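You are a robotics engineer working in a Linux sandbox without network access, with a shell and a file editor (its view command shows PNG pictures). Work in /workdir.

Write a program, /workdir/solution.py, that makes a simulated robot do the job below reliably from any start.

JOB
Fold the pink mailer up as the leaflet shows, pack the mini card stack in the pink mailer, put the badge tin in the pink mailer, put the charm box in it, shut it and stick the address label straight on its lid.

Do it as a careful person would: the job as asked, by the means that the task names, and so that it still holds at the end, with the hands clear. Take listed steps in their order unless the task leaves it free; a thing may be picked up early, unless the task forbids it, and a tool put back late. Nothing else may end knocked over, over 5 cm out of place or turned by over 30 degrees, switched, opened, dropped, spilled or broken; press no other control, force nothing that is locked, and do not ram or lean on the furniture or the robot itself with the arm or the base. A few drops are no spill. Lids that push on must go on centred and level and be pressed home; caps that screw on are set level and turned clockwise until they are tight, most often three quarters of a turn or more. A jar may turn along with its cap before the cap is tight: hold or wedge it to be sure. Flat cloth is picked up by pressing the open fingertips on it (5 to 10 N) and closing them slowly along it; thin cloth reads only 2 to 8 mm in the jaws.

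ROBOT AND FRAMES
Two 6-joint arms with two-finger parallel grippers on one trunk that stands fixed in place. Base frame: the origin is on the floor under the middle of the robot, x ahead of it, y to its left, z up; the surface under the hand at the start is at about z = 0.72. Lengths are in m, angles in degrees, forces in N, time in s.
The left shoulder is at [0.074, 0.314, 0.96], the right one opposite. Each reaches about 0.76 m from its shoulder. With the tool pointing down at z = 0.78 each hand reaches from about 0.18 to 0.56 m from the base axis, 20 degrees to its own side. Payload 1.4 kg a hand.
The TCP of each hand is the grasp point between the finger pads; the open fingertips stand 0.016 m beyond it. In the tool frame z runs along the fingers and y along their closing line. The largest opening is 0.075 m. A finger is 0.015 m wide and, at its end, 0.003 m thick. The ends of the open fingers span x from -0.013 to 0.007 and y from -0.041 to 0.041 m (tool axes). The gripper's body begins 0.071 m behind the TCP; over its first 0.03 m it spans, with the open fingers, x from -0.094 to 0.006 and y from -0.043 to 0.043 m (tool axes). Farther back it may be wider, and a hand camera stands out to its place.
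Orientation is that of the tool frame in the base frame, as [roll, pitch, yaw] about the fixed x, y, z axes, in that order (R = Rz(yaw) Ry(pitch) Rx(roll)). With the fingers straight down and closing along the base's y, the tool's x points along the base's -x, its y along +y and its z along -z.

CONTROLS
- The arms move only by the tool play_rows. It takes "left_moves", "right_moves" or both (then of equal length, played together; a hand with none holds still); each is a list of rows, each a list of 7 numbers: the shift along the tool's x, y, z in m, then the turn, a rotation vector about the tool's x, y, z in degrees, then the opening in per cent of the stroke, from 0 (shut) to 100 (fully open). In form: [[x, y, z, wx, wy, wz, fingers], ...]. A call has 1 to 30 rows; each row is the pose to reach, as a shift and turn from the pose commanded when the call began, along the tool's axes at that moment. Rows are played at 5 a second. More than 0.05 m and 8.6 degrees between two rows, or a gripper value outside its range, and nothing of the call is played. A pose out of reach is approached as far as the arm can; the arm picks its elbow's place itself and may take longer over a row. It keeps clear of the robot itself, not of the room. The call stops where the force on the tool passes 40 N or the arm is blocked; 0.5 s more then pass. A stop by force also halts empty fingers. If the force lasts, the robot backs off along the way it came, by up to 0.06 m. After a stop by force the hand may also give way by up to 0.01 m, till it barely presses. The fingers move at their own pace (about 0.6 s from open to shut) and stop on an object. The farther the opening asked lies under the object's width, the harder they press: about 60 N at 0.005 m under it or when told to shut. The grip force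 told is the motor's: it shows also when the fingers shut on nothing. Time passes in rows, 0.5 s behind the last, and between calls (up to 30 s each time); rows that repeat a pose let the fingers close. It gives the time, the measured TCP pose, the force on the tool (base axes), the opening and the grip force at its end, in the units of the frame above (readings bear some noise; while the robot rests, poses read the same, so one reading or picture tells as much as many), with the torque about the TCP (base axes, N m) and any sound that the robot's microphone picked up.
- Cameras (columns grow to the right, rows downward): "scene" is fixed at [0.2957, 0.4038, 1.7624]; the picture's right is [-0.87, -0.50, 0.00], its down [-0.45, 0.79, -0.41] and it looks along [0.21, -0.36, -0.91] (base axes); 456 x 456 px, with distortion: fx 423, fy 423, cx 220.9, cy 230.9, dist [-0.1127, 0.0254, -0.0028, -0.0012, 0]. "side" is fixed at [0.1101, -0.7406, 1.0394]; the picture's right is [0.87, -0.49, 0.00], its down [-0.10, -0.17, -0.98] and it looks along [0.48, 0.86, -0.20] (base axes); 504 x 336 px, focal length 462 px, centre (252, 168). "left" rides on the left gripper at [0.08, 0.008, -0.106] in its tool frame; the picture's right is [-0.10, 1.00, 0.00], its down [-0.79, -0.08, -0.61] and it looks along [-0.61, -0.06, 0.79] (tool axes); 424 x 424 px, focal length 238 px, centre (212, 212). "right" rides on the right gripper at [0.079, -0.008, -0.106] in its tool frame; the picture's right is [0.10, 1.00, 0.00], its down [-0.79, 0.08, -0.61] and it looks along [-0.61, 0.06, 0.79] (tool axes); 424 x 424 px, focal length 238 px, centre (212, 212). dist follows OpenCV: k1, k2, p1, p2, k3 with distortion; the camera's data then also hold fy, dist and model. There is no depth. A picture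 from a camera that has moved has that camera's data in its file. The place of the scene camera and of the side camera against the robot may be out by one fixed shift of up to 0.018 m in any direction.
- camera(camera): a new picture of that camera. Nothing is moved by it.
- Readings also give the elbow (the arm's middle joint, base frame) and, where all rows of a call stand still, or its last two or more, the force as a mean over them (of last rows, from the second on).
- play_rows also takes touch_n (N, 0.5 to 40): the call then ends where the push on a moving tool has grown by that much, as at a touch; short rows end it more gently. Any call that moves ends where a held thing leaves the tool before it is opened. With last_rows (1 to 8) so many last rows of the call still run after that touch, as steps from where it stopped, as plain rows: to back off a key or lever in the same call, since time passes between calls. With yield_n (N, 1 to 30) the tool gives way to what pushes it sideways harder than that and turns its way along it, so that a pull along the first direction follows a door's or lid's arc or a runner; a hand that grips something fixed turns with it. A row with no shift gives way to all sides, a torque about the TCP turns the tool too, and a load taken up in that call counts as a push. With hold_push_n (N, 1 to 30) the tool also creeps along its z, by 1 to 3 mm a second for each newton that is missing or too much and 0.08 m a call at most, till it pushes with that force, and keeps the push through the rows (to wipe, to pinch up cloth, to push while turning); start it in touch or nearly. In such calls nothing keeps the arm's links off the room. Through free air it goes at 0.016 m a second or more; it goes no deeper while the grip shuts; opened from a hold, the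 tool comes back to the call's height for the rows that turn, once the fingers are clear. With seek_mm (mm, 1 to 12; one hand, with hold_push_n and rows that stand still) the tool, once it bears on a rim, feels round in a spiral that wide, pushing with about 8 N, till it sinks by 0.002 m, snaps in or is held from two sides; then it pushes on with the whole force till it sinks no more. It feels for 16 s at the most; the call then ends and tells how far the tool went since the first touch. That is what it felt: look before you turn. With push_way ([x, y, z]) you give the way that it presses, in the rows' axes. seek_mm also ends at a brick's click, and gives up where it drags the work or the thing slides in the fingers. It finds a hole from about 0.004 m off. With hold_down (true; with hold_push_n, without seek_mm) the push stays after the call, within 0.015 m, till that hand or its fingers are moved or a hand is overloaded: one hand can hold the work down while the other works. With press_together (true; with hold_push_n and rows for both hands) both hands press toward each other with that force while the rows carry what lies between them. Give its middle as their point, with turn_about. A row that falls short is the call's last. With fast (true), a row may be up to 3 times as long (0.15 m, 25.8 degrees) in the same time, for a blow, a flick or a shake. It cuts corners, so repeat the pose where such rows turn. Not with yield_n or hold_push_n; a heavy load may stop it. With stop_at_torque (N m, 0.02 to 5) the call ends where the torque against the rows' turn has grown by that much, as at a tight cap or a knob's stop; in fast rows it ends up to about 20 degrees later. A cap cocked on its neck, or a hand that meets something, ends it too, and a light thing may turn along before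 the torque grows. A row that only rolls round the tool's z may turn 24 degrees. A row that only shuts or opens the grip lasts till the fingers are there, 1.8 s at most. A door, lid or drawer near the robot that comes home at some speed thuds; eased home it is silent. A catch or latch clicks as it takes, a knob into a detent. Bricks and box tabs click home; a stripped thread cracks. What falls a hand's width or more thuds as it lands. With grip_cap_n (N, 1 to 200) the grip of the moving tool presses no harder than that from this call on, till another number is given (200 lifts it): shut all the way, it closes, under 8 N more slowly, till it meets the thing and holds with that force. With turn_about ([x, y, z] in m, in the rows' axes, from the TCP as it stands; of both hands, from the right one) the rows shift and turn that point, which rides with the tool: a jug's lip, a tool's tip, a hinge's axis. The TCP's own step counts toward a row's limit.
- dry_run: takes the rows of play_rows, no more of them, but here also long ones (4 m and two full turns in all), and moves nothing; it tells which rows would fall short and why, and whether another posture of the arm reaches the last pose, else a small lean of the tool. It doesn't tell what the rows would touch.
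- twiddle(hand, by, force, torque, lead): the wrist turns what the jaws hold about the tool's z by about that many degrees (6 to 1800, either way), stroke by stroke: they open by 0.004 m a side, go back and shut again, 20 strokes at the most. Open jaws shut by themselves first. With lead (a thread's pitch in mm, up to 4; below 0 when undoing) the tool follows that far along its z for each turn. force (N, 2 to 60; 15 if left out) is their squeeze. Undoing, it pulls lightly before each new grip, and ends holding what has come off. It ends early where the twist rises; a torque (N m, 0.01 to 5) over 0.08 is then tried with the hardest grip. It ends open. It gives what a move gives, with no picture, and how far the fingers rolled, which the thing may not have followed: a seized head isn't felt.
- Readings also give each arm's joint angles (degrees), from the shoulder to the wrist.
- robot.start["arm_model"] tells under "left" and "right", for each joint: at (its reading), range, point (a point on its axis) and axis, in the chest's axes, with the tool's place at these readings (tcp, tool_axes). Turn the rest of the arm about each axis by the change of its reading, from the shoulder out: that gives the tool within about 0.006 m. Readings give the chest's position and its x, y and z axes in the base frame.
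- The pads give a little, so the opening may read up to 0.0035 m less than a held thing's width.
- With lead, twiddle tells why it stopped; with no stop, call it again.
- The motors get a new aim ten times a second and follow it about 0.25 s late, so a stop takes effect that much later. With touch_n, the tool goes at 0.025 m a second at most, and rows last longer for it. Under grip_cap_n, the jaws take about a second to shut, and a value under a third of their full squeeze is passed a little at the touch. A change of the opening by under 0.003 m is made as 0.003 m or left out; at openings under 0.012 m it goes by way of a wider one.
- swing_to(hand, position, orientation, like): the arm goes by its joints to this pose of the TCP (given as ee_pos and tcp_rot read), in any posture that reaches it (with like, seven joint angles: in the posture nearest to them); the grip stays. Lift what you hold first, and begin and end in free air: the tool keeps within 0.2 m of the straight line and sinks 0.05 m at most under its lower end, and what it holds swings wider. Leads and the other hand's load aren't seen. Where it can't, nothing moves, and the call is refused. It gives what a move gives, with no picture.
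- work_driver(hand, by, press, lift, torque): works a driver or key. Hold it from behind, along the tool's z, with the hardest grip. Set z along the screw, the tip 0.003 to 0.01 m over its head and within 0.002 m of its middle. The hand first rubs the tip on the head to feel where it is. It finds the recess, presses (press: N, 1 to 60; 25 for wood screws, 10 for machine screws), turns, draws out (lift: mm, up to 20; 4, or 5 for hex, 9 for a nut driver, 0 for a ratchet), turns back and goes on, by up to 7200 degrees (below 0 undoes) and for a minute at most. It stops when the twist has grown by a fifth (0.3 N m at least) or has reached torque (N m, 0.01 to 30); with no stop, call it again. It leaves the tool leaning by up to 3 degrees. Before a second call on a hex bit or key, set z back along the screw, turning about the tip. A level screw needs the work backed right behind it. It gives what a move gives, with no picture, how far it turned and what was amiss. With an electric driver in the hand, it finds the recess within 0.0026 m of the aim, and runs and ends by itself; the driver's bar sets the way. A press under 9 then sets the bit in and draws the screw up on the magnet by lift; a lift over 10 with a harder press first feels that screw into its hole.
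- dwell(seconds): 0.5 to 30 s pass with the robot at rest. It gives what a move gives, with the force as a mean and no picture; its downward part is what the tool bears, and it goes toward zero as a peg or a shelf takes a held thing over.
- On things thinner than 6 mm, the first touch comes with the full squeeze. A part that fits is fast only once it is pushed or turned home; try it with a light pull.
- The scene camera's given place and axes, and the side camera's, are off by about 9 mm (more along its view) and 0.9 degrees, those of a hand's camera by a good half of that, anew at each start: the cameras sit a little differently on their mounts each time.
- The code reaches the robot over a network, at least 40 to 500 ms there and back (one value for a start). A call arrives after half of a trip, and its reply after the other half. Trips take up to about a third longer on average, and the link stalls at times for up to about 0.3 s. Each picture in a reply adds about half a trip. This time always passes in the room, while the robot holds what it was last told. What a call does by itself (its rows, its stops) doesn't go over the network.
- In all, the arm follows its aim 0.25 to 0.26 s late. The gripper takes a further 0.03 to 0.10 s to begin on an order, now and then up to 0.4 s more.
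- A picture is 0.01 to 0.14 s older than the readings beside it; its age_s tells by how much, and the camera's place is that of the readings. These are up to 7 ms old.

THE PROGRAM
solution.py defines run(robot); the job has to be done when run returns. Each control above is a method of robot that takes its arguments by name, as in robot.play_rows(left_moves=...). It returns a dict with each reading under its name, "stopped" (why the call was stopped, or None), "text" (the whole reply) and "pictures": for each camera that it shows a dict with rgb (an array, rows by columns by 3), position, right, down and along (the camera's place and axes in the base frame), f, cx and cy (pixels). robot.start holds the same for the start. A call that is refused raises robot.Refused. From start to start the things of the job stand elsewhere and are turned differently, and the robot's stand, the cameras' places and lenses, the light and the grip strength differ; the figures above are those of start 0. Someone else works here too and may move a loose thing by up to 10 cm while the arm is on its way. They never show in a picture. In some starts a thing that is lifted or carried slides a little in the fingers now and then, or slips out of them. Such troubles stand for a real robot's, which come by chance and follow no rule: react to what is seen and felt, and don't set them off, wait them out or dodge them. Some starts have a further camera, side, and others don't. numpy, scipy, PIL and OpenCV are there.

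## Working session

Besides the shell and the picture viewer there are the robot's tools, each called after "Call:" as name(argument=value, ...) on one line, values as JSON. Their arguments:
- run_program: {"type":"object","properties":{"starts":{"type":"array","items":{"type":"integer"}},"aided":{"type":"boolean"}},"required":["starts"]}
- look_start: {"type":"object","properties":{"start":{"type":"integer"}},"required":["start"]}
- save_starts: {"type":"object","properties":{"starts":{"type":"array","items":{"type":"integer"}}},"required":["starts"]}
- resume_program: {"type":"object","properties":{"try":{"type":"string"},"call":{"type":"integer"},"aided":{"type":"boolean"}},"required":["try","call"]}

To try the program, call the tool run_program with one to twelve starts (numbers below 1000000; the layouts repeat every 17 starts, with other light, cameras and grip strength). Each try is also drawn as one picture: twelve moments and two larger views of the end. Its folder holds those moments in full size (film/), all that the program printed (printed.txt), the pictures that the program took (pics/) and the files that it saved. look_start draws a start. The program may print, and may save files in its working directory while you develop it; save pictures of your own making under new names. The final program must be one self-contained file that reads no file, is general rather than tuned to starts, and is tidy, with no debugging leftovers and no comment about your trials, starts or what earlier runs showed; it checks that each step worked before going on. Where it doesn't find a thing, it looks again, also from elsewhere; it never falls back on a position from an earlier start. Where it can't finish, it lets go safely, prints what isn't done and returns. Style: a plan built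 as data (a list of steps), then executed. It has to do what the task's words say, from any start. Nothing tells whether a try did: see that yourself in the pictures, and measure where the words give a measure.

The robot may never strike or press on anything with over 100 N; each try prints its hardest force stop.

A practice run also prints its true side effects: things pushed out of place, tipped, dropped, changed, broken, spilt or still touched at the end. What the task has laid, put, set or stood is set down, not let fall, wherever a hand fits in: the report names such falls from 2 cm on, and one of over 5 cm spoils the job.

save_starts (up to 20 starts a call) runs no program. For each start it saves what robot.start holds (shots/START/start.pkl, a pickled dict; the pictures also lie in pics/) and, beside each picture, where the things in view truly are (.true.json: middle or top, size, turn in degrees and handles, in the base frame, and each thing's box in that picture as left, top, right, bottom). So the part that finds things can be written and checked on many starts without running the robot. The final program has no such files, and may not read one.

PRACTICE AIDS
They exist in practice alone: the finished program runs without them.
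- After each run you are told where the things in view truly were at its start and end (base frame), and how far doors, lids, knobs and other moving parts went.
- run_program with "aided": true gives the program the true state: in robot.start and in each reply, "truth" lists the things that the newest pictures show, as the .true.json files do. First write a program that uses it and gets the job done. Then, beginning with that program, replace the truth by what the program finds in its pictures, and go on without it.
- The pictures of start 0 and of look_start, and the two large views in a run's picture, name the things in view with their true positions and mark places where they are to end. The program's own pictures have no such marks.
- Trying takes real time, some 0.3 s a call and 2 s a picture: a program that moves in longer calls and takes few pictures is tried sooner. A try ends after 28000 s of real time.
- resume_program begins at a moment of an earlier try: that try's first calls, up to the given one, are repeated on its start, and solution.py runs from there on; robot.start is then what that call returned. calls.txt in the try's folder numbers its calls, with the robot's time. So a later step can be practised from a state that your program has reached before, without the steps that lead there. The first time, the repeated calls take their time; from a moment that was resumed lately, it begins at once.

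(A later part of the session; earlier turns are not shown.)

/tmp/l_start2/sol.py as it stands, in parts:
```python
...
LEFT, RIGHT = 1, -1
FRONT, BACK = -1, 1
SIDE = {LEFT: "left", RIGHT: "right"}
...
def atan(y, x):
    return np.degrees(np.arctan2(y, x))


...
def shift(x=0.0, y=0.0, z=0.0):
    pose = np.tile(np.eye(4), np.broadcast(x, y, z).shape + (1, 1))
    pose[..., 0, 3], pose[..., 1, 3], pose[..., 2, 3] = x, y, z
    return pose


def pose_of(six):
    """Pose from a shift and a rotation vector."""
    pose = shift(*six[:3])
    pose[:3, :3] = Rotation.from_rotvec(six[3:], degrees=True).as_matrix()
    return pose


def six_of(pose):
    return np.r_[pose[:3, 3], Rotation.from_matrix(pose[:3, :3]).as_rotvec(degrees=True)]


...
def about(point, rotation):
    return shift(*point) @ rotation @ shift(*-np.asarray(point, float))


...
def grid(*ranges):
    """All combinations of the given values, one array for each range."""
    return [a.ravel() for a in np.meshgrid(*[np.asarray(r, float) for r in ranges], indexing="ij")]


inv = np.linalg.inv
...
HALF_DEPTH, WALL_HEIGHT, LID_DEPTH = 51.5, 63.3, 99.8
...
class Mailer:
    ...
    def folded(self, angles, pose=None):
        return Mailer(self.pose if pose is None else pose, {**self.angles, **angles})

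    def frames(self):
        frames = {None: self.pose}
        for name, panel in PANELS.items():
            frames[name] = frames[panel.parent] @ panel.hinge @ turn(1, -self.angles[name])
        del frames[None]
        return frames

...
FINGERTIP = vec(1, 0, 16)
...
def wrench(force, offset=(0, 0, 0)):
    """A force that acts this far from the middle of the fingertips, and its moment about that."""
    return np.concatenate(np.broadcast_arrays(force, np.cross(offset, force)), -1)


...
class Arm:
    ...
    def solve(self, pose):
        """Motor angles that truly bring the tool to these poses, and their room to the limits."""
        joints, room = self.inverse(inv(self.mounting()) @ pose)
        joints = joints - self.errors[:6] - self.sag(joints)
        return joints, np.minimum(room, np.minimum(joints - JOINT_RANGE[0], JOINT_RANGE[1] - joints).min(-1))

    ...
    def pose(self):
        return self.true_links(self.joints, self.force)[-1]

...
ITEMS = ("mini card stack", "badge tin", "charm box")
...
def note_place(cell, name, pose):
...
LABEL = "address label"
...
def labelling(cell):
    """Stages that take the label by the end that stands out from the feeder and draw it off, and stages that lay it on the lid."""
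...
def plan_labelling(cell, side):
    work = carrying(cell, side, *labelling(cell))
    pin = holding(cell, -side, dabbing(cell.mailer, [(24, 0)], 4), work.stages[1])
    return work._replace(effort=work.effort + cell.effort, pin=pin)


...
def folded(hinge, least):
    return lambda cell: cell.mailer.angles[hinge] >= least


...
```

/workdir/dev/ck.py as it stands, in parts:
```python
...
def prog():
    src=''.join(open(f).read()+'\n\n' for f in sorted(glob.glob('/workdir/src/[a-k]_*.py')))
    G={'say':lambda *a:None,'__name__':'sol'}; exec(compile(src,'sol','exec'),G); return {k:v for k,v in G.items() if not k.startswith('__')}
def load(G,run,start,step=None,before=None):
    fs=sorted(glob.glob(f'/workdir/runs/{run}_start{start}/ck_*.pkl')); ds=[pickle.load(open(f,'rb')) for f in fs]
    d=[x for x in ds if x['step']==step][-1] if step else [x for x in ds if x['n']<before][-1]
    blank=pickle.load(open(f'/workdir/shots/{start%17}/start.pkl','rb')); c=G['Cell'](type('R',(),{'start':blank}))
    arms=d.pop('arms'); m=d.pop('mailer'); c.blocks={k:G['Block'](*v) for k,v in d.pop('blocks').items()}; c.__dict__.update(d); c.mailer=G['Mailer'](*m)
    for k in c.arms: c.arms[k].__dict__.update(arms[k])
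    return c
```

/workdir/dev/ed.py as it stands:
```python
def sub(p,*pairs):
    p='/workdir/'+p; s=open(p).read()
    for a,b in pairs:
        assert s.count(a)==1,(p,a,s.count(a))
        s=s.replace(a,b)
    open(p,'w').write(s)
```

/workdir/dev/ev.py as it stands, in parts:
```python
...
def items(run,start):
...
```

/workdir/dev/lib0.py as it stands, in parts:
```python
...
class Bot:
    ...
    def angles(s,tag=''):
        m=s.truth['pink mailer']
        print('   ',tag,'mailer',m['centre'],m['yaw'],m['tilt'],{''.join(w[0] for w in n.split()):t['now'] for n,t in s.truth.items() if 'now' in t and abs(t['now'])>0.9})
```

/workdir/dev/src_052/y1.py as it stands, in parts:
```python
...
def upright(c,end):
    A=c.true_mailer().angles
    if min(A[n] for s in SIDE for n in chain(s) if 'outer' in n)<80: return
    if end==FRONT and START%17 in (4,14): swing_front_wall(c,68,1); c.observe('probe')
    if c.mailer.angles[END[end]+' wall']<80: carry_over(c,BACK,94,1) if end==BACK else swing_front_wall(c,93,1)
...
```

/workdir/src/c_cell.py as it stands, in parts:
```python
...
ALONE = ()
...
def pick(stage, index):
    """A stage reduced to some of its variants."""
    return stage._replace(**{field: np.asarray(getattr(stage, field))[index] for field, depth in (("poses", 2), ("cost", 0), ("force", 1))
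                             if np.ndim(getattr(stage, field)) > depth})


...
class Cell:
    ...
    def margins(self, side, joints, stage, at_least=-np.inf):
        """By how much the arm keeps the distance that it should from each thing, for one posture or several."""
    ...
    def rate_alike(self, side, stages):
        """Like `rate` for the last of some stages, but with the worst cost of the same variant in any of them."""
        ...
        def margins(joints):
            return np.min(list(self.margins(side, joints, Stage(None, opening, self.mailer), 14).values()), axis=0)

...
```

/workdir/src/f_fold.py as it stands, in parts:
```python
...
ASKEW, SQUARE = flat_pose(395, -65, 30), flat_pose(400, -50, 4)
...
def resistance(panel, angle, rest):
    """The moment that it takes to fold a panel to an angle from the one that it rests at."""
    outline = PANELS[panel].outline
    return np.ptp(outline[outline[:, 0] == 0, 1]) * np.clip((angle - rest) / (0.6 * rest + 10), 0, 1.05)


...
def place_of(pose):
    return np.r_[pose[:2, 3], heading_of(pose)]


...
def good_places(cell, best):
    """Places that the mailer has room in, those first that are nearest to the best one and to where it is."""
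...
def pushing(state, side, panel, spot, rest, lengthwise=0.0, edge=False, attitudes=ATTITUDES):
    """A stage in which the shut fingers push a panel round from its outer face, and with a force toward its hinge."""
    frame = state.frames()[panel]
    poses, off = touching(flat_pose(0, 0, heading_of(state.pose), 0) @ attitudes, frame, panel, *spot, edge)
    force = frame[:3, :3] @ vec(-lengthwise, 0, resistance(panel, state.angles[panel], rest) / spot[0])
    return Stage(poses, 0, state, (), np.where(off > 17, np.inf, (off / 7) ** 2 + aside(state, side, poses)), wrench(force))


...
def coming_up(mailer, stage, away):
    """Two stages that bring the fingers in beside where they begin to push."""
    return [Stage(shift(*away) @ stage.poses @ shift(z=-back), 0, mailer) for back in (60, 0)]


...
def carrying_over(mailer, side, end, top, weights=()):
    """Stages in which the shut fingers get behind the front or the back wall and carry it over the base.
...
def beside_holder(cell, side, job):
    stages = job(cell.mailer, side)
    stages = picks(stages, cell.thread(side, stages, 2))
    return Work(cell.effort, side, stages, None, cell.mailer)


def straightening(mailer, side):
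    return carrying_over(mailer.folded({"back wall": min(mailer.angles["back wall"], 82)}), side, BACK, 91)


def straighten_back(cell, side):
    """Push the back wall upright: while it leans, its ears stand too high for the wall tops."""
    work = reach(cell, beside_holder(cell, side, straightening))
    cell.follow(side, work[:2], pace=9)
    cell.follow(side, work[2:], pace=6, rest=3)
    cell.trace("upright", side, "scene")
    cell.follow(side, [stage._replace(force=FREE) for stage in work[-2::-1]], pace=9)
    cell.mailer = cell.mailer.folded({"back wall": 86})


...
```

```bash
cd /workdir; for s in 20 85 25 30; do echo "== $s"; awk '/>> raise the left outer/{f=1} />> raise the right outer/{f=0} f' runs/051_start$s/out.txt | grep -E "upright|^>>|TROUBLE| done| in tip|thread|open|SOUND" | sed -E 's/ (rfe|rbe|row|rwt|riw|llw|rlw|tf)~?=[-0-9.]+//g; s/err\[[^]]*\] //' | cut -c1-200 | head -24; done
```

```text
== 20
>> raise the left outer wall [27 min, cpu 85 s]
   thread left 0.3s room 16 effort 6 {'badge tin': (-3, 0), 'mailer': (-1, 2)} -18/-85/58 -20/-90/70
   thread right 0.2s room 23 effort 4 {} -90/85/20 -90/85/20
   thread left 0.1s room 27 effort 0 {} -93/-37/26 -108/-52/26
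   thread right 0.1s room 32 effort 0 {} 90/-0/21 74/-16/21
   thread left 0.3s room 18 effort 6 {'badge tin': (-3, 0), 'mailer': (-1, 2)} -10/-85/58 -20/-90/70
   thread right 0.2s room 28 effort 4 {} -90/84/20 -90/84/20
   thread left 0.5s room 18 effort 6 {'badge tin': (-2, 0), 'mailer': (-2, 1)} -18/-85/58 -20/-90/70
   thread left 0.1s room 12 effort 0 {} 54/-66/12
#384 t861 done | [ 393. -154.  722.] 6.0 0 lbe~=89 liw~=1.4 lwt~=1.4 low~=42 fw=89 bw=70 lfe=92
>> roll the left inner wall in [31 min, cpu 89 s]
   thread left 0.2s room 34 effort 32 {'mailer': (-6, 13), 'beam': (-1, 17)} 3/-77/39 0/-0/32
   thread right 0.3s room 3 effort 8 {} 91/89/50 91/89/50
   thread left 0.2s room 39 effort 27 {'mailer': (-5, 13), 'beam': (-1, 17)} 4/-71/40 0/-0/32
   thread right 0.3s room 14 effort 5 {'mailer': (-2, 0)} -89/87/30 -89/87/30
   thread left 0.1s room 9 effort 17 {'table': (-1, 2), 'mailer': (-7, 2)} 14/-105/67 20/-115/60
   thread right 0.1s room 10 effort 5 {} -90/85/20 -90/85/20
   thread left 0.1s room 16 effort 0 {} -90/-85/15 -92/-86/15
   thread right 0.1s room 33 effort 0 {} 90/-0/1 89/-1/1
   thread left 0.2s room 39 effort 31 {'mailer': (-5, 13)} 4/-71/40 0/0/28
   thread right 0.3s room 14 effort 5 {'mailer': (-2, 0)} -89/86/30 -89/86/30
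   thread left 0.1s room 9 effort 18 {'mailer': (-7, 2)} 14/-105/67 20/-115/60
   thread right 0.1s room 10 effort 5 {} -90/84/20 -90/84/20
   thread left 0.3s room 9 effort 18 {'table': (-2, 1), 'mailer': (-7, 2)} 14/-105/67 20/-115/60
== 85
>> raise the left outer wall [28 min, cpu 102 s]
   thread left 0.4s room 7 effort 4 {'mailer': (-1, 2)} 6/-75/70 0/-75/70
   thread right 0.3s room 24 effort 6 {} 91/86/30 91/86/30
   thread left 0.5s room 7 effort 4 {'mailer': (-1, 3)} 6/-75/70 0/-75/70
   thread left 0.1s room 34 effort 0 {} 40/-60/12
#361 t825 done | [371. -50. 722.] 0.0 0 fw=87 lfe=94 bw=68 low~=44 lwt~=1.4 liw~=1.4 lbe~=90
>> roll the left inner wall in [31 min, cpu 105 s]
   thread left 0.2s room 40 effort 29 {'mailer': (-5, 13)} 4/-71/40 0/0/28
   thread right 0.3s room 28 effort 6 {} 91/89/50
   thread left 0.2s room 38 effort 25 {'mailer': (-5, 13)} 6/-65/41 0/-0/32
   thread right 0.3s room 42 effort 6 {} 91/88/40
   thread left 0.2s room 39 effort 24 {'mailer': (-5, 13), 'beam': (-2, 17)} 4/-71/40 0/-0/32
   thread right 0.3s room 8 effort 5 {} -89/87/30 -89/87/30
   thread left 0.2s room 39 effort 26 {'mailer': (-5, 13)} 6/-65/41 0/0/32
   thread right 0.3s room 30 effort 6 {} 91/88/50 91/88/50
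   thread left 0.2s room 37 effort 24 {'mailer': (-5, 13)} 6/-65/41 0/0/32
   thread right 0.3s room 35 effort 6 {} 91/88/40
   thread left 0.2s room 40 effort 32 {'mailer': (-5, 13), 'beam': (-4, 17)} 4/-71/40 0/-0/28
   thread right 0.3s room 8 effort 5 {} -89/87/30 -89/87/30
   thread left 0.2s room 30 effort 24 {'mailer': (-5, 13)} 4/-71/40 0/-0/32
   thread right 0.3s room 23 effort 6 {} 91/88/50 91/88/50
   thread left 0.1s room 9 effort 15 {'mailer': (-7, 2)} 6/-110/67 0/-115/60
   thread right 0.1s room 23 effort 4 {} -89/87/30 -89/87/30
   thread left 0.1s room 27 effort 0 {} -90/-0/2 -80/10/2
== 25
>> raise the left outer wall [34 min, cpu 132 s]
   thread left 0.3s room 19 effort 6 {'mini card stack': (-3, 0), 'mailer': (-1, 2)} -10/-85/58 -20/-90/70
   thread right 0.2s room 23 effort 4 {} -90/85/21 -90/85/21
   thread left 0.5s room 29 effort 6 {'mini card stack': (-3, 0), 'mailer': (-1, 2)} -10/-80/58 0/-82/60
   thread left 0.1s room 9 effort 0 {} 55/-65/12
#474 t1024 done | [ 392. -177.  722.] 5.0 0 fw=89 lfe=92 bw=70 low~=41 liw~=1.4 lbe=88 lwt~=1.3
>> roll the left inner wall in [38 min, cpu 134 s]
   thread left 0.2s room 26 effort 36 {'mailer': (-6, 13), 'beam': (-2, 17)} 3/-77/39 0/0/32
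   thread right 0.3s room 38 effort 18 {'mailer': (-8, 0)} -89/88/40
   thread left 0.3s room 26 effort 45 {'mailer': (-6, 13), 'other arm': (-6, 13), 'beam': (-2, 17)} 3/-77/39 0/0/32
   thread right 0.3s room 38 effort 18 {'mailer': (-8, 0)} -89/88/40
   thread left 0.1s room 4 effort 9 {'mailer': (-4, 2)} 6/-110/67 20/-115/60
   thread right 0.1s room 37 effort 4 {} -90/86/20
   thread left 0.1s room 1 effort 16 {'table': (-4, 2), 'mailer': (-2, 2)} 14/-110/67 20/-115/60
   TROUBLE the left hand cannot reach along its way
   thread right 0.3s room 42 effort 0 {} 115/-35/24
>> roll the left inner wall in [39 min, cpu 139 s]
   thread left 0.2s room 24 effort 36 {'mailer': (-6, 13)} 3/-77/39 0/0/32
   thread right 0.3s room 38 effort 18 {'mailer': (-8, 0)} -89/88/40 -89/88/40
   thread left 0.3s room 24 effort 46 {'mailer': (-6, 13), 'other arm': (-6, 13)} 3/-77/39 0/0/32
   thread right 0.3s room 38 effort 18 {'mailer': (-8, 0)} -89/88/40 -89/88/40
   thread left 0.1s room 12 effort 24 {'table': (-2, 2), 'mailer': (-6, 3)} 14/-105/67 0/-105/70
   thread right 0.1s room 37 effort 4 {} -90/86/20 -90/86/20
   thread left 0.1s room 11 effort 20 {'mailer': (-6, 2), 'table': (-4, 3)} 14/-105/67 40/-115/60
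== 30
>> raise the left outer wall [29 min, cpu 105 s]
   thread left 0.3s room 21 effort 5 {'mini card stack': (-3, 0), 'mailer': (-2, 2)} 6/-65/62 0/-75/70
   thread right 0.2s room 33 effort 4 {} -89/87/30 -89/87/30
   thread left 0.1s room 18 effort 0 {} -93/-39/24 -88/-35/24
   thread right 0.1s room 25 effort 0 {} 90/-0/20 94/4/20
   thread left 0.1s room 16 effort 0 {} -92/-43/22 -108/-59/22
   thread right 0.1s room 30 effort 0 {} 90/-0/17 74/-16/17
   thread left 0.3s room 21 effort 6 {'mini card stack': (-2, 0), 'mailer': (-2, 2)} 6/-65/62 0/-75/70
   thread right 0.2s room 36 effort 4 {} -89/86/30 -89/86/30
   thread left 0.5s room 20 effort 6 {'mini card stack': (-3, 0), 'mailer': (-2, 2)} 6/-65/62 0/-75/70
   thread left 0.1s room 14 effort 1 {} 55/-65/24
#405 t890 done | [ 426. -151.  722.] 4.0 0 fw=88 lfe=92 low~=42 bw=70 lwt~=1.4 lbe=91 liw~=1.4
>> roll the left inner wall in [33 min, cpu 109 s]
   thread left 0.3s room 25 effort 64 {'mailer': (-9, 12), 'other arm': (-2, 13)} 3/-77/39 0/-0/32
   thread left 0.1s room 4 effort 49 {'table': (-9, 2), 'mailer': (-7, 3)} 22/-105/67 0/-98/60
   thread left 0.2s room 30 effort 36 {'mailer': (-6, 13)} 3/-77/39 0/-0/32
   thread right 0.3s room 6 effort 5 {} 91/89/50
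   thread left 0.1s room 4 effort 49 {'table': (-9, 2), 'mailer': (-7, 3)} 22/-105/67 0/-98/60
   thread right 0.1s room 36 effort 4 {} -90/88/30
   thread left 0.1s room 5 effort 30 {'mailer': (-8, 2)} 14/-105/67 0/-98/60
   TROUBLE the left hand cannot reach along its way
   thread right 0.2s room 44 effort 0 {} 116/-34/24
>> roll the left inner wall in [35 min, cpu 114 s]
   thread left 0.2s room 31 effort 33 {'mailer': (-5, 13)} 4/-71/40 0/0/32
```

```bash
cd /workdir; cat dev/ck.py; cat dev/full.sh; cat dev/mk2.py; cat dev/ed.py; cat dev/r2.py | head -40
```

```text
"""load a checkpoint of a real run into a planner-only cell"""
import sys,os,glob,pickle,numpy as np
sys.path.insert(0,os.path.dirname(os.path.abspath(__file__)))
def prog():
    src=''.join(open(f).read()+'\n\n' for f in sorted(glob.glob('/workdir/src/[a-k]_*.py')))
    G={'say':lambda *a:None,'__name__':'sol'}; exec(compile(src,'sol','exec'),G); return {k:v for k,v in G.items() if not k.startswith('__')}
def load(G,run,start,step=None,before=None):
    fs=sorted(glob.glob(f'/workdir/runs/{run}_start{start}/ck_*.pkl')); ds=[pickle.load(open(f,'rb')) for f in fs]
    d=[x for x in ds if x['step']==step][-1] if step else [x for x in ds if x['n']<before][-1]
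    blank=pickle.load(open(f'/workdir/shots/{start%17}/start.pkl','rb')); c=G['Cell'](type('R',(),{'start':blank}))
    arms=d.pop('arms'); m=d.pop('mailer'); c.blocks={k:G['Block'](*v) for k,v in d.pop('blocks').items()}; c.__dict__.update(d); c.mailer=G['Mailer'](*m)
    for k in c.arms: c.arms[k].__dict__.update(arms[k])
    return c
#!/bin/bash
# full.sh "G-dict" layouts... : whole flow on the mock, 2 at a time; logs in /tmp/full_N.txt
cd /workdir; G=$1; shift
printf "%s\n" "$@" | xargs -P2 -I{} sh -c "timeout ${T:-270} python3 dev/loc2.py {} x_dev.py y1.py film=0 \"G=$G\" mu_table=.45 mu_finger=.7 > /tmp/full_{}.txt 2>&1"
for l in "$@"; do echo -n "$l: "; awk '/^>>/{s=$0; sub(/>> /,"",s); sub(/ \[.*/,"",s)} /slide [0-9]/{n++} /TROUBLE/{t=$0; sub(/ *TROUBLE /,"",t); gsub(/the /,"",t); printf "[%s: %s] ", s, substr(t,1,40)} /SOUND/{printf "<%s> ", s} /Error/{print} / done /{t1=$2} /^near/{h=$0; sub(/.*hits/,"",h)} END{print "END",s,t1,"slides",n}' /tmp/full_$l.txt | tr -d "'"; done
import sys,os
d=os.path.dirname(os.path.abspath(__file__))+'/../src/'
def source(extra): return '\n\n'.join(open(d+f).read() for f in sorted(x for x in os.listdir(d) if x[0]<'x' and x.endswith('.py'))+list(extra))
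if __name__=='__main__': open(d+'../solution.py','w').write(source(sys.argv[1:]))
def sub(p,*pairs):
    p='/workdir/'+p; s=open(p).read()
    for a,b in pairs:
        assert s.count(a)==1,(p,a,s.count(a))
        s=s.replace(a,b)
    open(p,'w').write(s)
"""r2.py case... ; case = python dict args: mu,peak,my,dy,dz,W,ch,G,hoist"""
import sys,os,io,contextlib,re; sys.path.insert(0,os.path.dirname(os.path.abspath(__file__)))
from multiprocessing import Pool
def one(case):
    k=dict(l=6,mu=.7,mc=.5,peak=0,my=1,dy=0,dz=0,W=(89,92),ch=((42,80),(0,7),(0,7)),G={},hoist=0,side=1,film=0,pose=(.4,-.056,6.6),log=None); k.update(eval('dict(%s)'%case))
    os.environ.update(PEAK=str(k['peak']),MY=str(k['my']))
    from loc2 import Sim,program,np
    s=Sim(k['l'],pose=k['pose'],mu_table=.45,mu_finger=k['mu'],mu_card=k['mc']); G=program('6','x_dev.py'); G.update(k['G']); s.filming=k['film']; s.log=k['log']
    G['say']=print if k.get('say') else lambda *a: None; c=G['CELL']=G['Dev'](s); G['find_everything'](c); c.station=G['SQUARE']; side=k['side']; p='lr'[side<0]
    ch=((0,7),(0,7),(0,7)) if k['hoist'] else k['ch']
    s.set(fw=(k['W'][0],140),bw=(k['W'][1],140),rfe=88,rbe=88,lfe=88,lbe=88,llw=-3,**dict(zip((p+'ow',p+'wt',p+'iw'),ch))); c.wait(1); c.cheat()
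    def look(c,*a,**kw): c.cheat(); c.mailer=c.mailer.folded({},c.mailer.pose@G['shift'](0,side*k['dy'],k['dz'])) if c.arms[-side].force.any() else c.mailer
    G['look']=look; o=[]; S=G['SIDE'][side]
    def trace(tag,*a):
        A=s.ang(); o.append('/'.join('%.0f'%A[S+x] for x in(' outer wall',' wall top',' inner wall'))+('*' if c.clicks else '')+(tag[4:] if tag[:4]=='open' else '')+(' e%.0f'%e if (e:=max(A[S+' front ear'],A[S+' back ear']))>95 else ''))
    c.trace=lambda tag,*a: tag=='roll' and k.get('q',1) and sum(s.ang()[S+x] for x in(' wall top',' inner wall'))<105 or trace(tag); A=s.ang(); o.append('W%.0f,%.0f'%(A['front wall'],A['back wall']))
    try:
        if k['hoist']: G['raise_side'](c,side); o.append('|')
        G['roll_in'](c,side)
    except G['Trouble'] as e: o.append(str(e)[:50])
    A=s.ang(); t=s.truth()[0]; o.append('W%.0f,%.0f mv%.0f'%(A['front wall'],A['back wall'],1000*np.hypot(t['centre'][0]-k['pose'][0],t['centre'][1]-k['pose'][1])))
    if s.film: s.sheet('/workdir/v/a.png')
    return f'{case:28s} '+' '.join(o)
if __name__=='__main__':
    with Pool(2) as p:
        for r in p.imap(one,sys.argv[1:]): print(r,flush=True)
```

```bash
cd /workdir; for s in 20 35 19 38 27 28 31 33 74; do echo "== $s"; awk '/>> roll the left inner/{f=1} />> raise the right outer/{f=0} f' runs/051_start$s/out.txt | grep -E "upright| done| in tip" | sed -E 's/ (rfe|rbe|row|rwt|riw|llw|rlw|tf)~?=[-0-9.]+//g; s/lag \[[^]]*\] //' | cut -c1-200 | head -4; awk '/>> roll the right inner/{f=1} />> pack/{f=0} f' runs/051_start$s/out.txt | grep -E "upright| done| in tip" | sed -E 's/ (lfe|lbe|low|lwt|liw|llw|rlw|tf)~?=[-0-9.]+//g; s/lag \[[^]]*\] //' | cut -c1-200 | head -3; done
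```

```text
== 20
#405 t910 upright tip[56.3 60.3 54.3] err[-1.   0.2  0.9] F[-3.9  0.8  1.4] w0.0 | [404. -52. 722.] 4.0 0 lbe=89 liw~=1.1 lwt=1.1 low=40 fw=86 bw=90 lfe=92
#411 t922 in tip[-22.9 195.   63.3] err[-2.8 -0.  -0.9] F[-1.6  1.7  1.1] w12.0 | [404. -52. 722.] 4.0 0 lbe~=89 liw=1.1 lwt=1.0 low=40 fw=86 bw=87 l~=-0.5 lfe=92
#447 t970 done | [403. -52. 721.] 5.0 0 lbe~=89 liw=88 lwt=92 low~=90 fw=88 bw=88 lfe=89
#482 t1043 in tip[ -20.6 -193.8   65.9] err[-0.5  0.1 -0.1] F[-1.1 -0.2  0.9] w12.0 | [399. -50. 723.] 6.0 1 row=42 rwt=1.3 rfe~=88 riw=1.4 rbe~=90 fw=89 bw=89
#518 t1090 done | [399. -50. 722.] 6.0 0 row=90 rwt=95 rfe=89 riw=84 rbe=89 fw=89 bw=89
== 35
#445 t904 upright tip[55.3 58.5 55.9] err[-1.5 -1.6  2.5] F[-2.5  2.8  0.7] w0.0 | [413. -58. 722.] 19.0 0 fw=88 lfe=95 low=42 lwt=1.3 bw=91 lbe=90 liw~=1.3
#451 t915 in tip[-21.4 192.1  67.8] err[-1.3  1.8 -0.2] F[-0.5  2.9  1.3] w12.0 | [413. -58. 722.] 19.0 0 fw=88 lfe=95 low=42 lwt=1.3 bw=86 lbe~=90 liw=1.3
#487 t957 done | [414. -58. 721.] 18.0 0 fw=89 lfe=89 low=90 lwt=88 bw=88 lbe~=89 liw=91
#536 t1050 in tip[ -19.  -195.5   66. ] err[ 1.1 -2.   0.1] F[ 0.  -0.5  0.7] w15.0 | [396. -56. 722.] 6.0 1 fw=89 rfe~=92 row=42 rwt=1.3 riw=1.3 bw=89 rbe~=91
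#572 t1091 done | [398. -56. 722.] 7.0 0 fw=89 rfe=89 row=90 rwt=95 riw=84 bw=89 rbe=89
== 19
#392 t849 upright tip[55.1 60.1 50.6] err[-2.3  0.1 -2.8] F[ 3.3 -0.  -1.6] w0.0 | [382. -92. 722.] 14.0 0 bw=90 low=40 lbe=90 fw=88 lwt=1.7 lfe=92 liw~=1.3
#398 t860 in tip[-21.2 195.1  63.9] err[-1.2  1.1 -0.8] F[-0.9  2.   1.1] w12.0 | [382. -91. 722.] 14.0 0 bw=86 low=40 lbe~=90 fw=88 lwt=1.7 lfe=92 liw=1.3
#434 t904 done | [384. -92. 721.] 13.0 0 bw=88 low=90 lbe~=89 fw=89 lwt=87 lfe=89 liw=92
#478 t992 in tip[ -20.1 -193.4   67.5] err[-0.4  0.   0.1] F[ 0.1 -0.1  1.5] w13.0 | [382. -93. 724.] 14.0 2 bw=89 fw=89 rbe~=92 row=42 riw=1.3 rwt=1.3 rfe~=87
#514 t1036 done | [382. -92. 722.] 14.0 0 bw=89 fw=89 rbe=89 row=90 riw=84 rwt=95 rfe=89
== 38
#388 t851 upright tip[54.7 59.6 53.3] err[-2.5 -0.5 -0. ] F[-4.7 -0.   1.7] w0.0 | [399. -48. 722.] 4.0 1 lfe=92 liw~=1.2 lwt=1.1 low=42 fw=88 bw=91 lbe=89 l=-0.6
#394 t863 in tip[-21.3 192.8  65.6] err[-1.1 -0.3 -0.2] F[-2.6  0.9  1.5] w12.0 | [399. -48. 722.] 5.0 1 lfe=92 liw=1.1 lwt=1.1 low=42 fw=88 bw=86 lbe~=89 l=-0.6
#430 t910 done | [399. -49. 721.] 4.0 0 lfe=89 liw=90 lwt=89 low~=90 fw=88 bw=88 lbe~=89
#465 t981 in tip[ -19.8 -198.3   62. ] err[ 0.3 -0.9 -0.6] F[-1.4 -0.1  2.1] w12.0 | [394. -49. 722.] 5.0 1 riw=1.3 rwt=1.3 fw=90 row=42 rbe~=87 rfe~=89 bw=89
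#506 t1032 done | [396. -48. 721.] 6.0 0 riw=91 rwt=88 fw=89 row=90 rbe=89 rfe=89 bw=89
== 27
#431 t911 upright tip[54.1 61.6 50. ] err[-3.2  1.6 -3.4] F[ 3.1  0.6 -1.1] w0.0 | [408.  12. 722.] 14.0 0 fw=88 liw~=1.3 lfe=93 lwt=1.3 low=42 bw=93 lbe=91
#437 t922 in tip[-22.6 192.2  66.3] err[-2.5  1.1 -1.4] F[-0.9  0.7  1.1] w12.0 | [408.  12. 722.] 14.0 0 fw=88 liw=1.3 lfe=93 lwt=1.3 low=42 bw=87 lbe~=91
#473 t966 done | [409.  12. 721.] 14.0 0 fw=88 liw=95 lfe=89 lwt=84 low~=90 bw=88 lbe~=89
#514 t1058 in tip[ -21.1 -191.3   66.6] err[-1.1 -1.1 -1.8] F[-1.3 -1.4  2.1] w12.0 | [438.  10. 723.] -19.0 2 fw=90 rfe~=91 row=42 rwt=1.3 bw=89 rbe~=89 riw=1.3
#550 t1100 done | [437.  10. 721.] -18.0 0 fw=89 rfe=89 row=90 rwt=93 bw~=89 rbe~=89 riw=87
== 28
#427 t892 upright tip[54.5 59.7 49.6] err[-2.5 -0.5 -3.8] F[ 4.2 -0.2 -1.1] w0.0 | [382. -75. 722.] 9.0 0 bw=93 fw=88 lbe=90 low=41 lwt=1.3 liw~=1.3 lfe=90
#433 t904 in tip[-21.5 195.2  65.4] err[-1.3  1.8 -0.3] F[-0.8  1.   1.3] w12.0 | [382. -75. 722.] 9.0 0 bw=86 fw=87 lbe~=90 low=41 lwt=1.3 liw=1.3 lfe=90
#469 t946 done | [382. -75. 721.] 9.0 0 bw=88 fw=88 lbe~=89 low~=90 lwt=88 liw=91 lfe=89
#517 t1038 in tip[ -20.7 -188.9   69.3] err[-0.6  1.3  0. ] F[ 0.8 -0.1  1.1] w12.0 | [388. -55. 724.] 9.0 3 rbe~=90 bw=89 row=42 rwt=1.3 riw=1.3 rfe~=91 fw=90
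#554 t1081 done | [387. -55. 721.] 10.0 0 rbe=89 bw=89 row=90 rwt=95 riw=85 rfe=89 fw=89
== 31
#428 t970 upright tip[55.3 60.9 52. ] err[-2.2  1.  -1.4] F[ 3.2 -0.4 -1.6] w0.0 | [396.  -8. 722.] 20.0 0 lfe=93 liw~=1.2 lwt=1.1 low=42 fw=88 lbe=90 bw=91
#434 t981 in tip[-23.1 192.9  64. ] err[-3.1  1.  -2.1] F[-1.4  1.   1.2] w12.0 | [396.  -8. 722.] 20.0 0 lfe=93 liw=1.2 lwt=1.1 low=42 fw=88 lbe~=90 bw=87
#470 t1026 done | [397.  -8. 721.] 20.0 0 lfe=89 liw=92 lwt=87 low=90 fw=88 lbe~=89 bw=88
#518 t1120 in tip[ -21.3 -196.5   60.8] err[-1.1  0.8 -1.1] F[0.  0.  1.8] w12.0 | [372. -45. 723.] 1.0 1 riw=1.3 rwt=1.3 row=43 fw=90 rbe~=91 rfe~=92 bw=89
== 33
#437 t918 upright tip[55.7 58.7 52.1] err[-1.3 -1.5 -1.2] F[-1.6  0.2 -2. ] w0.0 | [447. -60. 722.] 14.0 0 low=42 bw=91 fw=88 lbe=89 lfe=93 lwt=1.3 liw~=1.3
#444 t930 in tip[-20.7 192.3  67.1] err[-0.5  1.9 -1.2] F[-2.6  1.8  0.7] w12.0 | [447. -60. 722.] 14.0 0 low=42 bw=87 fw=88 lbe~=89 lfe=93 lwt=1.3 liw=1.3
#477 t966 done | [446. -59. 721.] 14.0 0 low~=90 bw=88 fw=88 lbe~=89 lfe=89 lwt=82 liw=97
#513 t1034 in tip[ -20.6 -192.6   67.2] err[-0.6 -0.1 -0.5] F[-0.8 -0.1  1.7] w12.0 | [445. -60. 723.] 14.0 2 bw=89 fw=89 row=42 rbe~=92 riw=1.3 rwt=1.3 rfe~=91
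#553 t1081 done | [445. -59. 721.] 14.0 0 bw=89 fw=89 row=90 rbe=89 riw=85 rwt=94 rfe=89
== 74
#391 t875 upright tip[53.7 58.5 53.5] err[-3.5 -1.5  0.1] F[-5.1  1.6  2. ] w0.0 | [406. -45. 724.] 4.0 2 fw=88 bw=92 lfe=93 low=42 liw~=1.2 lwt=1.1 lbe=89 l=-0.5
#397 t888 in tip[-23.4 193.2  64.5] err[-3.1  0.9 -1.9] F[-1.5  2.3  0.3] w12.0 | [406. -45. 724.] 4.0 2 fw=88 bw=86 lfe=93 low=42 liw=1.2 lwt=1.1 lbe~=89 l=-0.6
#437 t940 done | [407. -46. 721.] 5.0 0 fw=89 bw=88 lfe=89 low~=90 liw=92 lwt=87 lbe~=89 l=-0.5
#479 t1024 in tip[ -20.6 -188.3   70. ] err[-0.4 -0.6 -0.8] F[ 0.5 -0.6  1.3] w12.0 | [396. -46. 723.] -2.0 1 rfe~=89 row=43 rwt=1.3 riw=1.4 fw=89 rbe~=92 bw=89
```

```bash
cd /workdir/dev; cat > e_tmp.py <<'EOF'
from ed import sub
sub('src/f_fold.py',
('''def straightening(mailer, side):
    return carrying_over(mailer.folded({"back wall": min(mailer.angles["back wall"], 82)}), side, BACK, 91)
''','''def straightening(mailer, side):
    """Stages in which the shut fingers push the lid from behind until the back wall stands upright."""
    wall, push = "back wall", []
    rest = min(mailer.angles[wall], 82)
    for share in (0.1, 0.55, 1):
        state = mailer.folded({wall: rest + share * (92 - rest), "lid": mailer.angles["lid"] + 3 * share})
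        force = wrench(state.frames()["lid"][:3, 2] * resistance(wall, state.angles[wall], rest) / (WALL_HEIGHT + SPOT[0]))
        push.append(pushing(state, side, "lid", (SPOT[0], side * SPOT[1]), 0)._replace(force=force))
    return coming_up(mailer, push[0], 20 * mailer.pose[:3, 0]) + push


SPOT = 88, 58
'''))
EOF
python3 e_tmp.py
cat > t1.py <<'EOF'
from ck import *
np.set_printoptions(precision=0,suppress=True,linewidth=200)
G=prog(); globals().update(G); GG=G['pushing'].__globals__
for spot in ((88,58),(60,58),(88,30),(35,62)):
  GG['SPOT']=spot; o=[]
  for s in (85,35,19,20,38,74,25,27,28,30,31,33):
    c=load(G,'051',s,'raise the left outer wall')
    try:
        w=beside_holder(c,LEFT,straightening); arm=c.arms[LEFT]
        P=[st.poses for st in w.stages]; rooms=[]
        for a,b in zip(P,P[1:]):
            st=six_of(shift(*-FINGERTIP)@inv(a)@b@shift(*FINGERTIP))
            rooms+= [arm.solve(a@about(FINGERTIP,pose_of(st*k)))[1] for k in np.linspace(0,1,6)]
        o.append('%d:e%.0f r%.0f l%.0f'%(s,w.effort,min(rooms),np.degrees(np.arccos(-P[2][2,2]))))
    except Trouble as e: o.append('%d:X'%s)
  print(spot,' '.join(o))
EOF
timeout 250 python3 t1.py
```

```text
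(88, 58) 85:e10 r14 l60 35:e12 r8 l60 19:e4 r8 l70 20:e11 r18 l70 38:e6 r11 l60 74:e7 r9 l60 25:e6 r10 l60 27:e6 r17 l60 28:e6 r6 l70 30:e8 r6 l60 31:e10 r14 l60 33:e6 r11 l70
(60, 58) 85:X 35:X 19:e18 r7 l60 20:X 38:e39 r7 l48 74:e42 r5 l48 25:e18 r9 l70 27:e22 r6 l70 28:e23 r6 l70 30:X 31:X 33:X
(88, 30) 85:e64 r6 l60 35:e65 r6 l60 19:e11 r10 l70 20:e32 r7 l80 38:e30 r7 l60 74:e32 r7 l60 25:e18 r2 l80 27:e14 r7 l70 28:e13 r7 l70 30:e36 r4 l80 31:e61 r6 l60 33:e26 r11 l80
(35, 62) 85:X 35:X 19:e7 r8 l60 20:X 38:X 74:X 25:e27 r9 l70 27:e33 r6 l70 28:e38 r6 l70 30:X 31:X 33:e33 r1 l80
```

```bash
cd /workdir/dev; sed -i 's/for spot in .*/for spot in ((92,66),(95,70),(84,68)):/' t1.py; timeout 250 python3 t1.py
```

```text
(92, 66) 85:e5 r14 l60 35:e6 r7 l60 19:e3 r9 l70 20:e3 r8 l70 38:e5 r13 l60 74:e5 r11 l60 25:e3 r10 l70 27:e4 r17 l60 28:e4 r7 l60 30:e4 r8 l70 31:e5 r14 l60 33:e3 r11 l70
(95, 70) 85:e3 r8 l70 35:e3 r8 l70 19:e2 r21 l70 20:e2 r19 l70 38:e3 r10 l70 74:e3 r9 l70 25:e2 r21 l70 27:e3 r10 l70 28:e3 r14 l70 30:e3 r17 l70 31:e3 r8 l70 33:e2 r24 l70
(84, 68) 85:e6 r11 l48 35:e6 r11 l48 19:e3 r13 l60 20:e9 r24 l48 38:e5 r12 l48 74:e5 r12 l48 25:e5 r8 l70 27:e5 r17 l60 28:e4 r9 l60 30:e10 r10 l48 31:e6 r11 l48 33:e9 r9 l36
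```

```bash
cd /workdir; for s in 35 20 74 27 28 31 38; do echo "== $s"; awk '/>> lay the label/{f=1} f' runs/051_start$s/out.txt | grep -E "label in hand|label on lid|things|found|laid|peeled" | sed -E 's/\|.*//; s/lag \[[^]]*\] //; s/mcs.*al\[/al[/' | cut -c1-140 | head -9; grep -iE "address label" runs/051_start$s/printed.txt | head -2; done
```

```text
== 35
   found #780 address label 0.84 [1.3 0.4 0. ]
#786 t1496 peeled tip[ -31.7 -291.   141.1] err[-0.3 -0.9 -1.9] F[-0.5 -0.2 -2.2] w0.6 
   label in hand 0.37775826063032025 False
   found #804 address label 0.71 [ 2.6 -1.7  4.4]
#810 t1548 peeled tip[ -48.  -287.   139.2] err[-1.4 -0.9  0.4] F[-1.6 -0.6 -1.3] w0.6 
   label in hand 0.7504767182783529 [ 0.8 -0.5  0.  -0.  -0.  -3.7]
#817 t1561 laid tip[-33.1 -20.4  70.3] err[-2.9 -0.2 -4.4] F[-1.4 -1.7  2.7] w0.6 
   things al[-12. -16.  64.] -89/3
   label on lid 0.7760726573681798 [-11.3   2.    0.   -0.    0.    0. ]
== 20
   found #682 address label 0.88 [-1.6  1.2 -0.1]
#688 t1445 peeled tip[-111.6 -448.3  146.5] err[0.4 1.9 4.4] F[-0.1 -0.6 -1.8] w0.1 
   label in hand 0.7177849801923409 [ 8.8 -0.9 -0.   0.   0.   0.7]
#698 t1466 laid tip[-40.1 -19.3  73.2] err[-2.  -1.6 -1.1] F[-0.   0.5  2.5] w0.1 
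   things al[-11. -19.  64.] -89/3
   label on lid 0.7457460055076 [-10.1  -0.6  -0.    0.    0.    1.5]
   things al[-10. -19.  63.] -89/3
== 74
   found #734 address label 0.79 [-5.2  0.9 -0.6]
#740 t1543 peeled tip[  15.1 -342.2  144.4] err[-0.3  1.6  1.4] F[ 0.6  1.4 -1.2] w0.3 
   label in hand 0.6675552117620152 [10.2 -3.3 -0.   0.  -0.  -0.7]
#749 t1562 laid tip[-37.9 -16.6  73.1] err[ 0.1 -0.5 -1.1] F[-0.2 -1.5  1.8] w0.3 
   things al[ -7. -15.  64.] -87/3
   label on lid 0.687126756257688 [-7.5  2.5  0.  -0.  -0.   1.9]
   things al[ -8. -15.  64.] -87/3
== 27
   found #753 address label 0.55 [-0.1  0.9  1.5]
#759 t1509 peeled tip[ -68.1 -144.5  135.6] err[ 0.2  2.4 -7.6] F[ 1.1 -1.8 -1.6] w0.2 
   label in hand 0.7185136459807937 [ 6.4  1.1  0.   0.  -0.   0.5]
#767 t1523 laid tip[-35.2 -18.5  75.1] err[-0.5  1.2 -1.4] F[-0.2  0.6  1.1] w0.2 
   things al[ -9. -23.  64.] 85/3
   label on lid 0.6898422258802588 [-9.9  2.1  0.  -0.   0.  -6.4]
   things al[ -9. -22.  64.] 85/3
== 28
   found #746 address label 0.77 [-3.1  0.7 -0.7]
#752 t1462 peeled tip[ -68.1 -423.5  140.1] err[-0.8  1.   0.5] F[ 1.4  0.1 -2.9] w0.4 
   label in hand 0.6464747276364103 [ 3.7 -0.7  0.   0.  -0.  -1.8]
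#760 t1478 laid tip[-34.5 -19.2  70.7] err[-1.3  0.  -1.2] F[ 0.1 -0.   1.8] w0.4 
   things al[-10. -21.  64.] 87/3
   label on lid 0.6839321851730346 [-10.3  -2.1   0.    0.   -0.   -4.2]
   things al[-10. -21.  64.] 87/3
== 31
   found #767 address label 0.72 [-3.1  1.7  0.2]
#773 t1638 peeled tip[  50.9 -277.1  145.1] err[-1.6  1.6 -0.6] F[ 0.2  0.5 -1.9] w0.3 
   label in hand 0.7350900677397857 [ 5.3 -2.5  0.  -0.  -0.  -1. ]
#780 t1652 laid tip[-34.9 -16.9  71.3] err[0.5 0.2 4.7] F[-1.9 -1.7  2.3] w0.3 
   things al[-11. -18.  63.] -90/3
   label on lid 0.6936064932411278 [-10.7  -1.3  -0.   -0.    0.   -0. ]
   things al[-11. -19.  63.] -89/3
== 38
   found #720 address label 0.82 [ 0.9  1.7 -0.3]
#726 t1475 peeled tip[  26.2 -359.4  139.8] err[-1.   0.  -1.2] F[ 0.   0.7 -1.7] w0.0 
   label in hand 0.18921178008248607 False
   found #743 address label 0.11 False
   found #777 address label 0.1 False
   label on lid 0.10082138336001929 False
   label on lid 0.11034775102844918 False
   label on lid 0.10177843020480516 False
Trouble as I tried to lay the label on the lid: the address label is not seen
Trouble as I tried to lay the label on the lid: the address label is not seen
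```

```bash
cd /workdir/dev; cat > t1.py <<'EOF'
from ck import *
np.set_printoptions(precision=0,suppress=True,linewidth=200)
G=prog(); globals().update(G); GG=G['pushing'].__globals__
for s,skew in ((35,1),(20,1),(74,3),(27,-5),(28,-3),(31,1),(38,None)):
    c=load(G,'051',s,'lay the label on the lid' if skew is not None else 'shut the lid'); o=[]
    for side in (RIGHT,LEFT):
        try:
            w=plan_labelling(c,side); P=inv(c.places[LABEL])@w.stages[0][1].poses; z=P[:3,2]
            o.append('%s e%.0f yaw %.0f pitch %.0f'%(SIDE[side],w.effort,atan(z[1],z[0]),np.degrees(np.arcsin(-z[2]))))
        except Trouble as e: o.append('X')
    print(s,skew,o,place_of(c.places[LABEL]),place_of(c.mailer.pose))
EOF
timeout 250 python3 t1.py
```

```text
35 1 ['right e6 yaw 0 pitch 30', 'X'] [ 506. -422.  -25.] [ 420. -121.   19.]
20 1 ['right e7 yaw 10 pitch 35', 'X'] [ 386. -492.   18.] [400. -45.   7.]
74 3 ['right e33 yaw 40 pitch 35', 'X'] [ 447. -384.   24.] [393. -57.   0.]
27 -5 ['right e43 yaw -10 pitch 35', 'left e18 yaw -30 pitch 30'] [ 385. -301.  -10.] [ 435. -159.   -9.]
28 -3 ['right e8 yaw -10 pitch 40', 'X'] [ 424. -460.    0.] [370. -33.  10.]
31 1 ['right e10 yaw 0 pitch 45', 'X'] [ 521. -317.    2.] [397. -49.   6.]
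38 None ['right e38 yaw -20 pitch 55', 'X'] [ 501. -438.    1.] [415. -81.   3.]
```

```bash
cd /workdir/dev; cat > t1.py <<'EOF'
from ck import *
np.set_printoptions(precision=0,suppress=True,linewidth=200)
G=prog(); globals().update(G); GG=G['pushing'].__globals__
PL=pickle.load(open('places.pkl','rb'))
yaw, pitch, fin = grid(range(-40, 41, 10), range(25, 56, 5), (90, -90))
for l in range(17):
    c=load(G,'051',20,'shut the lid'); o=[]
    for n,(P,) in PL[l].items():
        if n not in ITEMS: note_place(c,n,P)
    c.mailer=c.mailer.folded({},good_places(c,SQUARE)[0])
    for side in (RIGHT,LEFT):
        legs=[[s._replace(other=ALONE) for s in leg] for leg in labelling(c)]
        a,b=[c.rate_alike(side,leg)[1] for leg in legs]; cost=a+b
        for top in (35,40,45,55):
            k=np.where(pitch<=top,cost,np.inf); i=k.argmin()
            if np.isfinite(k[i]): o.append('%s≤%d e%.0f y%.0f p%.0f'%(SIDE[side][0],top,k[i],yaw[i],pitch[i]))
            if np.isfinite(k[i]) and k[i]<=cost.min(): break
    print(l,place_of(c.places[LABEL]),' | '.join(o))
EOF
timeout 250 python3 t1.py
```

```text
0 [ 491. -324.  -32.] r≤35 e1 y0 p35 | l≤35 e18 y-30 p35
1 [ 518. -432.  -29.] r≤35 e1 y0 p35
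2 [ 430. -528.  -12.] r≤35 e1 y0 p35
3 [ 382. -495.   18.] r≤35 e2 y10 p35
4 [ 507. -438.    0.] r≤35 e1 y0 p35
5 [ 469. -506.   -3.] r≤35 e2 y-10 p35
6 [ 458. -385.   24.] r≤35 e2 y10 p35
7 [ 348. -449.  -26.] r≤35 e7 y20 p35 | r≤40 e7 y20 p35 | r≤45 e6 y10 p45
8 [ 456. -515.   35.] r≤35 e2 y10 p35
9 [ 370. -524.   30.] r≤35 e2 y10 p35
10 [ 381. -304.  -11.] r≤35 e3 y-10 p35 | l≤35 e15 y-30 p35
11 [ 422. -469.    0.] r≤35 e2 y10 p35
12 [ 388. -345.   -8.] r≤35 e7 y20 p35 | r≤40 e7 y20 p35 | r≤45 e5 y-10 p45 | l≤35 e16 y-30 p35
13 [ 439. -551.   10.] r≤35 e2 y10 p35
14 [ 516. -315.    2.] r≤35 e1 y0 p35 | l≤35 e46 y-30 p30
15 [ 425. -420.  -10.] r≤35 e2 y10 p35
16 [ 376. -505.   12.] r≤35 e2 y10 p35
```

```bash
cd /workdir/dev; cat > t1.py <<'EOF'
from ck import *
np.set_printoptions(precision=0,suppress=True,linewidth=200)
G=prog(); globals().update(G); GG=G['pushing'].__globals__
yaw, pitch, fin = grid(range(-40, 41, 10), range(25, 56, 5), (90, -90))
for s in (38,74,27,28,31):
    c=load(G,'051',s,'shut the lid'); side=RIGHT
    print(s,place_of(c.mailer.pose),c.caution,c.arms[side].burden,{n:round(a) for n,a in c.mailer.angles.items() if n in('lid','tuck flap','back wall')})
    legs=[[s._replace(other=ALONE) for s in leg] for leg in labelling(c)]
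    for i in np.flatnonzero((yaw==0)&(pitch==35)):
        o=[]
        for leg in legs:
            for st in leg:
                st=pick(st,i); q,room=c.arms[side].solve(st.poses); m={n:round(float(v)) for n,v in c.margins(side,q,st).items() if v<-2}
                o.append('r%.0f%s'%(room,m or ''))
            o.append('|')
        print('   ',fin[i],*o)
EOF
timeout 250 python3 t1.py
```

```text
38 [415. -81.   3.] 0.0 [ -44.    0. -120.    1.] {'back wall': 92, 'lid': 91, 'tuck flap': 90}
    90.0 r12 r14 r14 r14 r14 | r32 r31 r31 r29{'mailer': -21} r28 |
    -90.0 r33 r40 r40 r38 r39 | r7 r7 r7 r5{'mailer': -21} r4 |
74 [394. -57.   0.] 0.0 [ -44.    0. -120.    1.] {'back wall': 92, 'lid': 90, 'tuck flap': 90}
    90.0 r-20 r-11 r-11 r-13 r-14 | r30 r30 r30 r29{'beam': -12} r28 |
    -90.0 r27 r30 r30 r29 r29 | r-8 r-8 r-8 r-11{'beam': -11} r-12 |
27 [ 436. -160.   -9.] 0.0 [ -44.    0. -120.    1.] {'back wall': 92, 'lid': 87, 'tuck flap': 88}
    90.0 r-0 r5 r5 r3 r6 | r36 r32 r32 r30 r31 |
    -90.0 r-11 r-2 r-2 r-5 r-2 | r4 r4 r4 r1 r1 |
28 [370. -32.  11.] 0.0 [ -44.    0. -120.    1.] {'back wall': 92, 'lid': 88, 'tuck flap': 88}
    90.0 r-1 r5 r5 r3 r3 | r34 r32{'beam': -17} r32{'beam': -12} r30{'beam': -25} r30 |
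    -90.0 r27 r31 r31 r30 r32 | r1 r1 r1 r-1{'beam': -10} r-2 |
31 [398. -47.   6.] 0.0 [ -44.    0. -120.    1.] {'back wall': 93, 'lid': 92, 'tuck flap': 90}
    90.0 r18 r27 r27 r24 r24 | r31 r32{'beam': -23, 'mailer': -5} r32{'beam': -20, 'mailer': -17} r30{'beam': -48} r29 |
    -90.0 r21 r30 r30 r27 r28 | r0 r1{'beam': -19, 'mailer': -5} r1{'beam': -15, 'mailer': -17} r-2{'beam': -34} r-3 |
```

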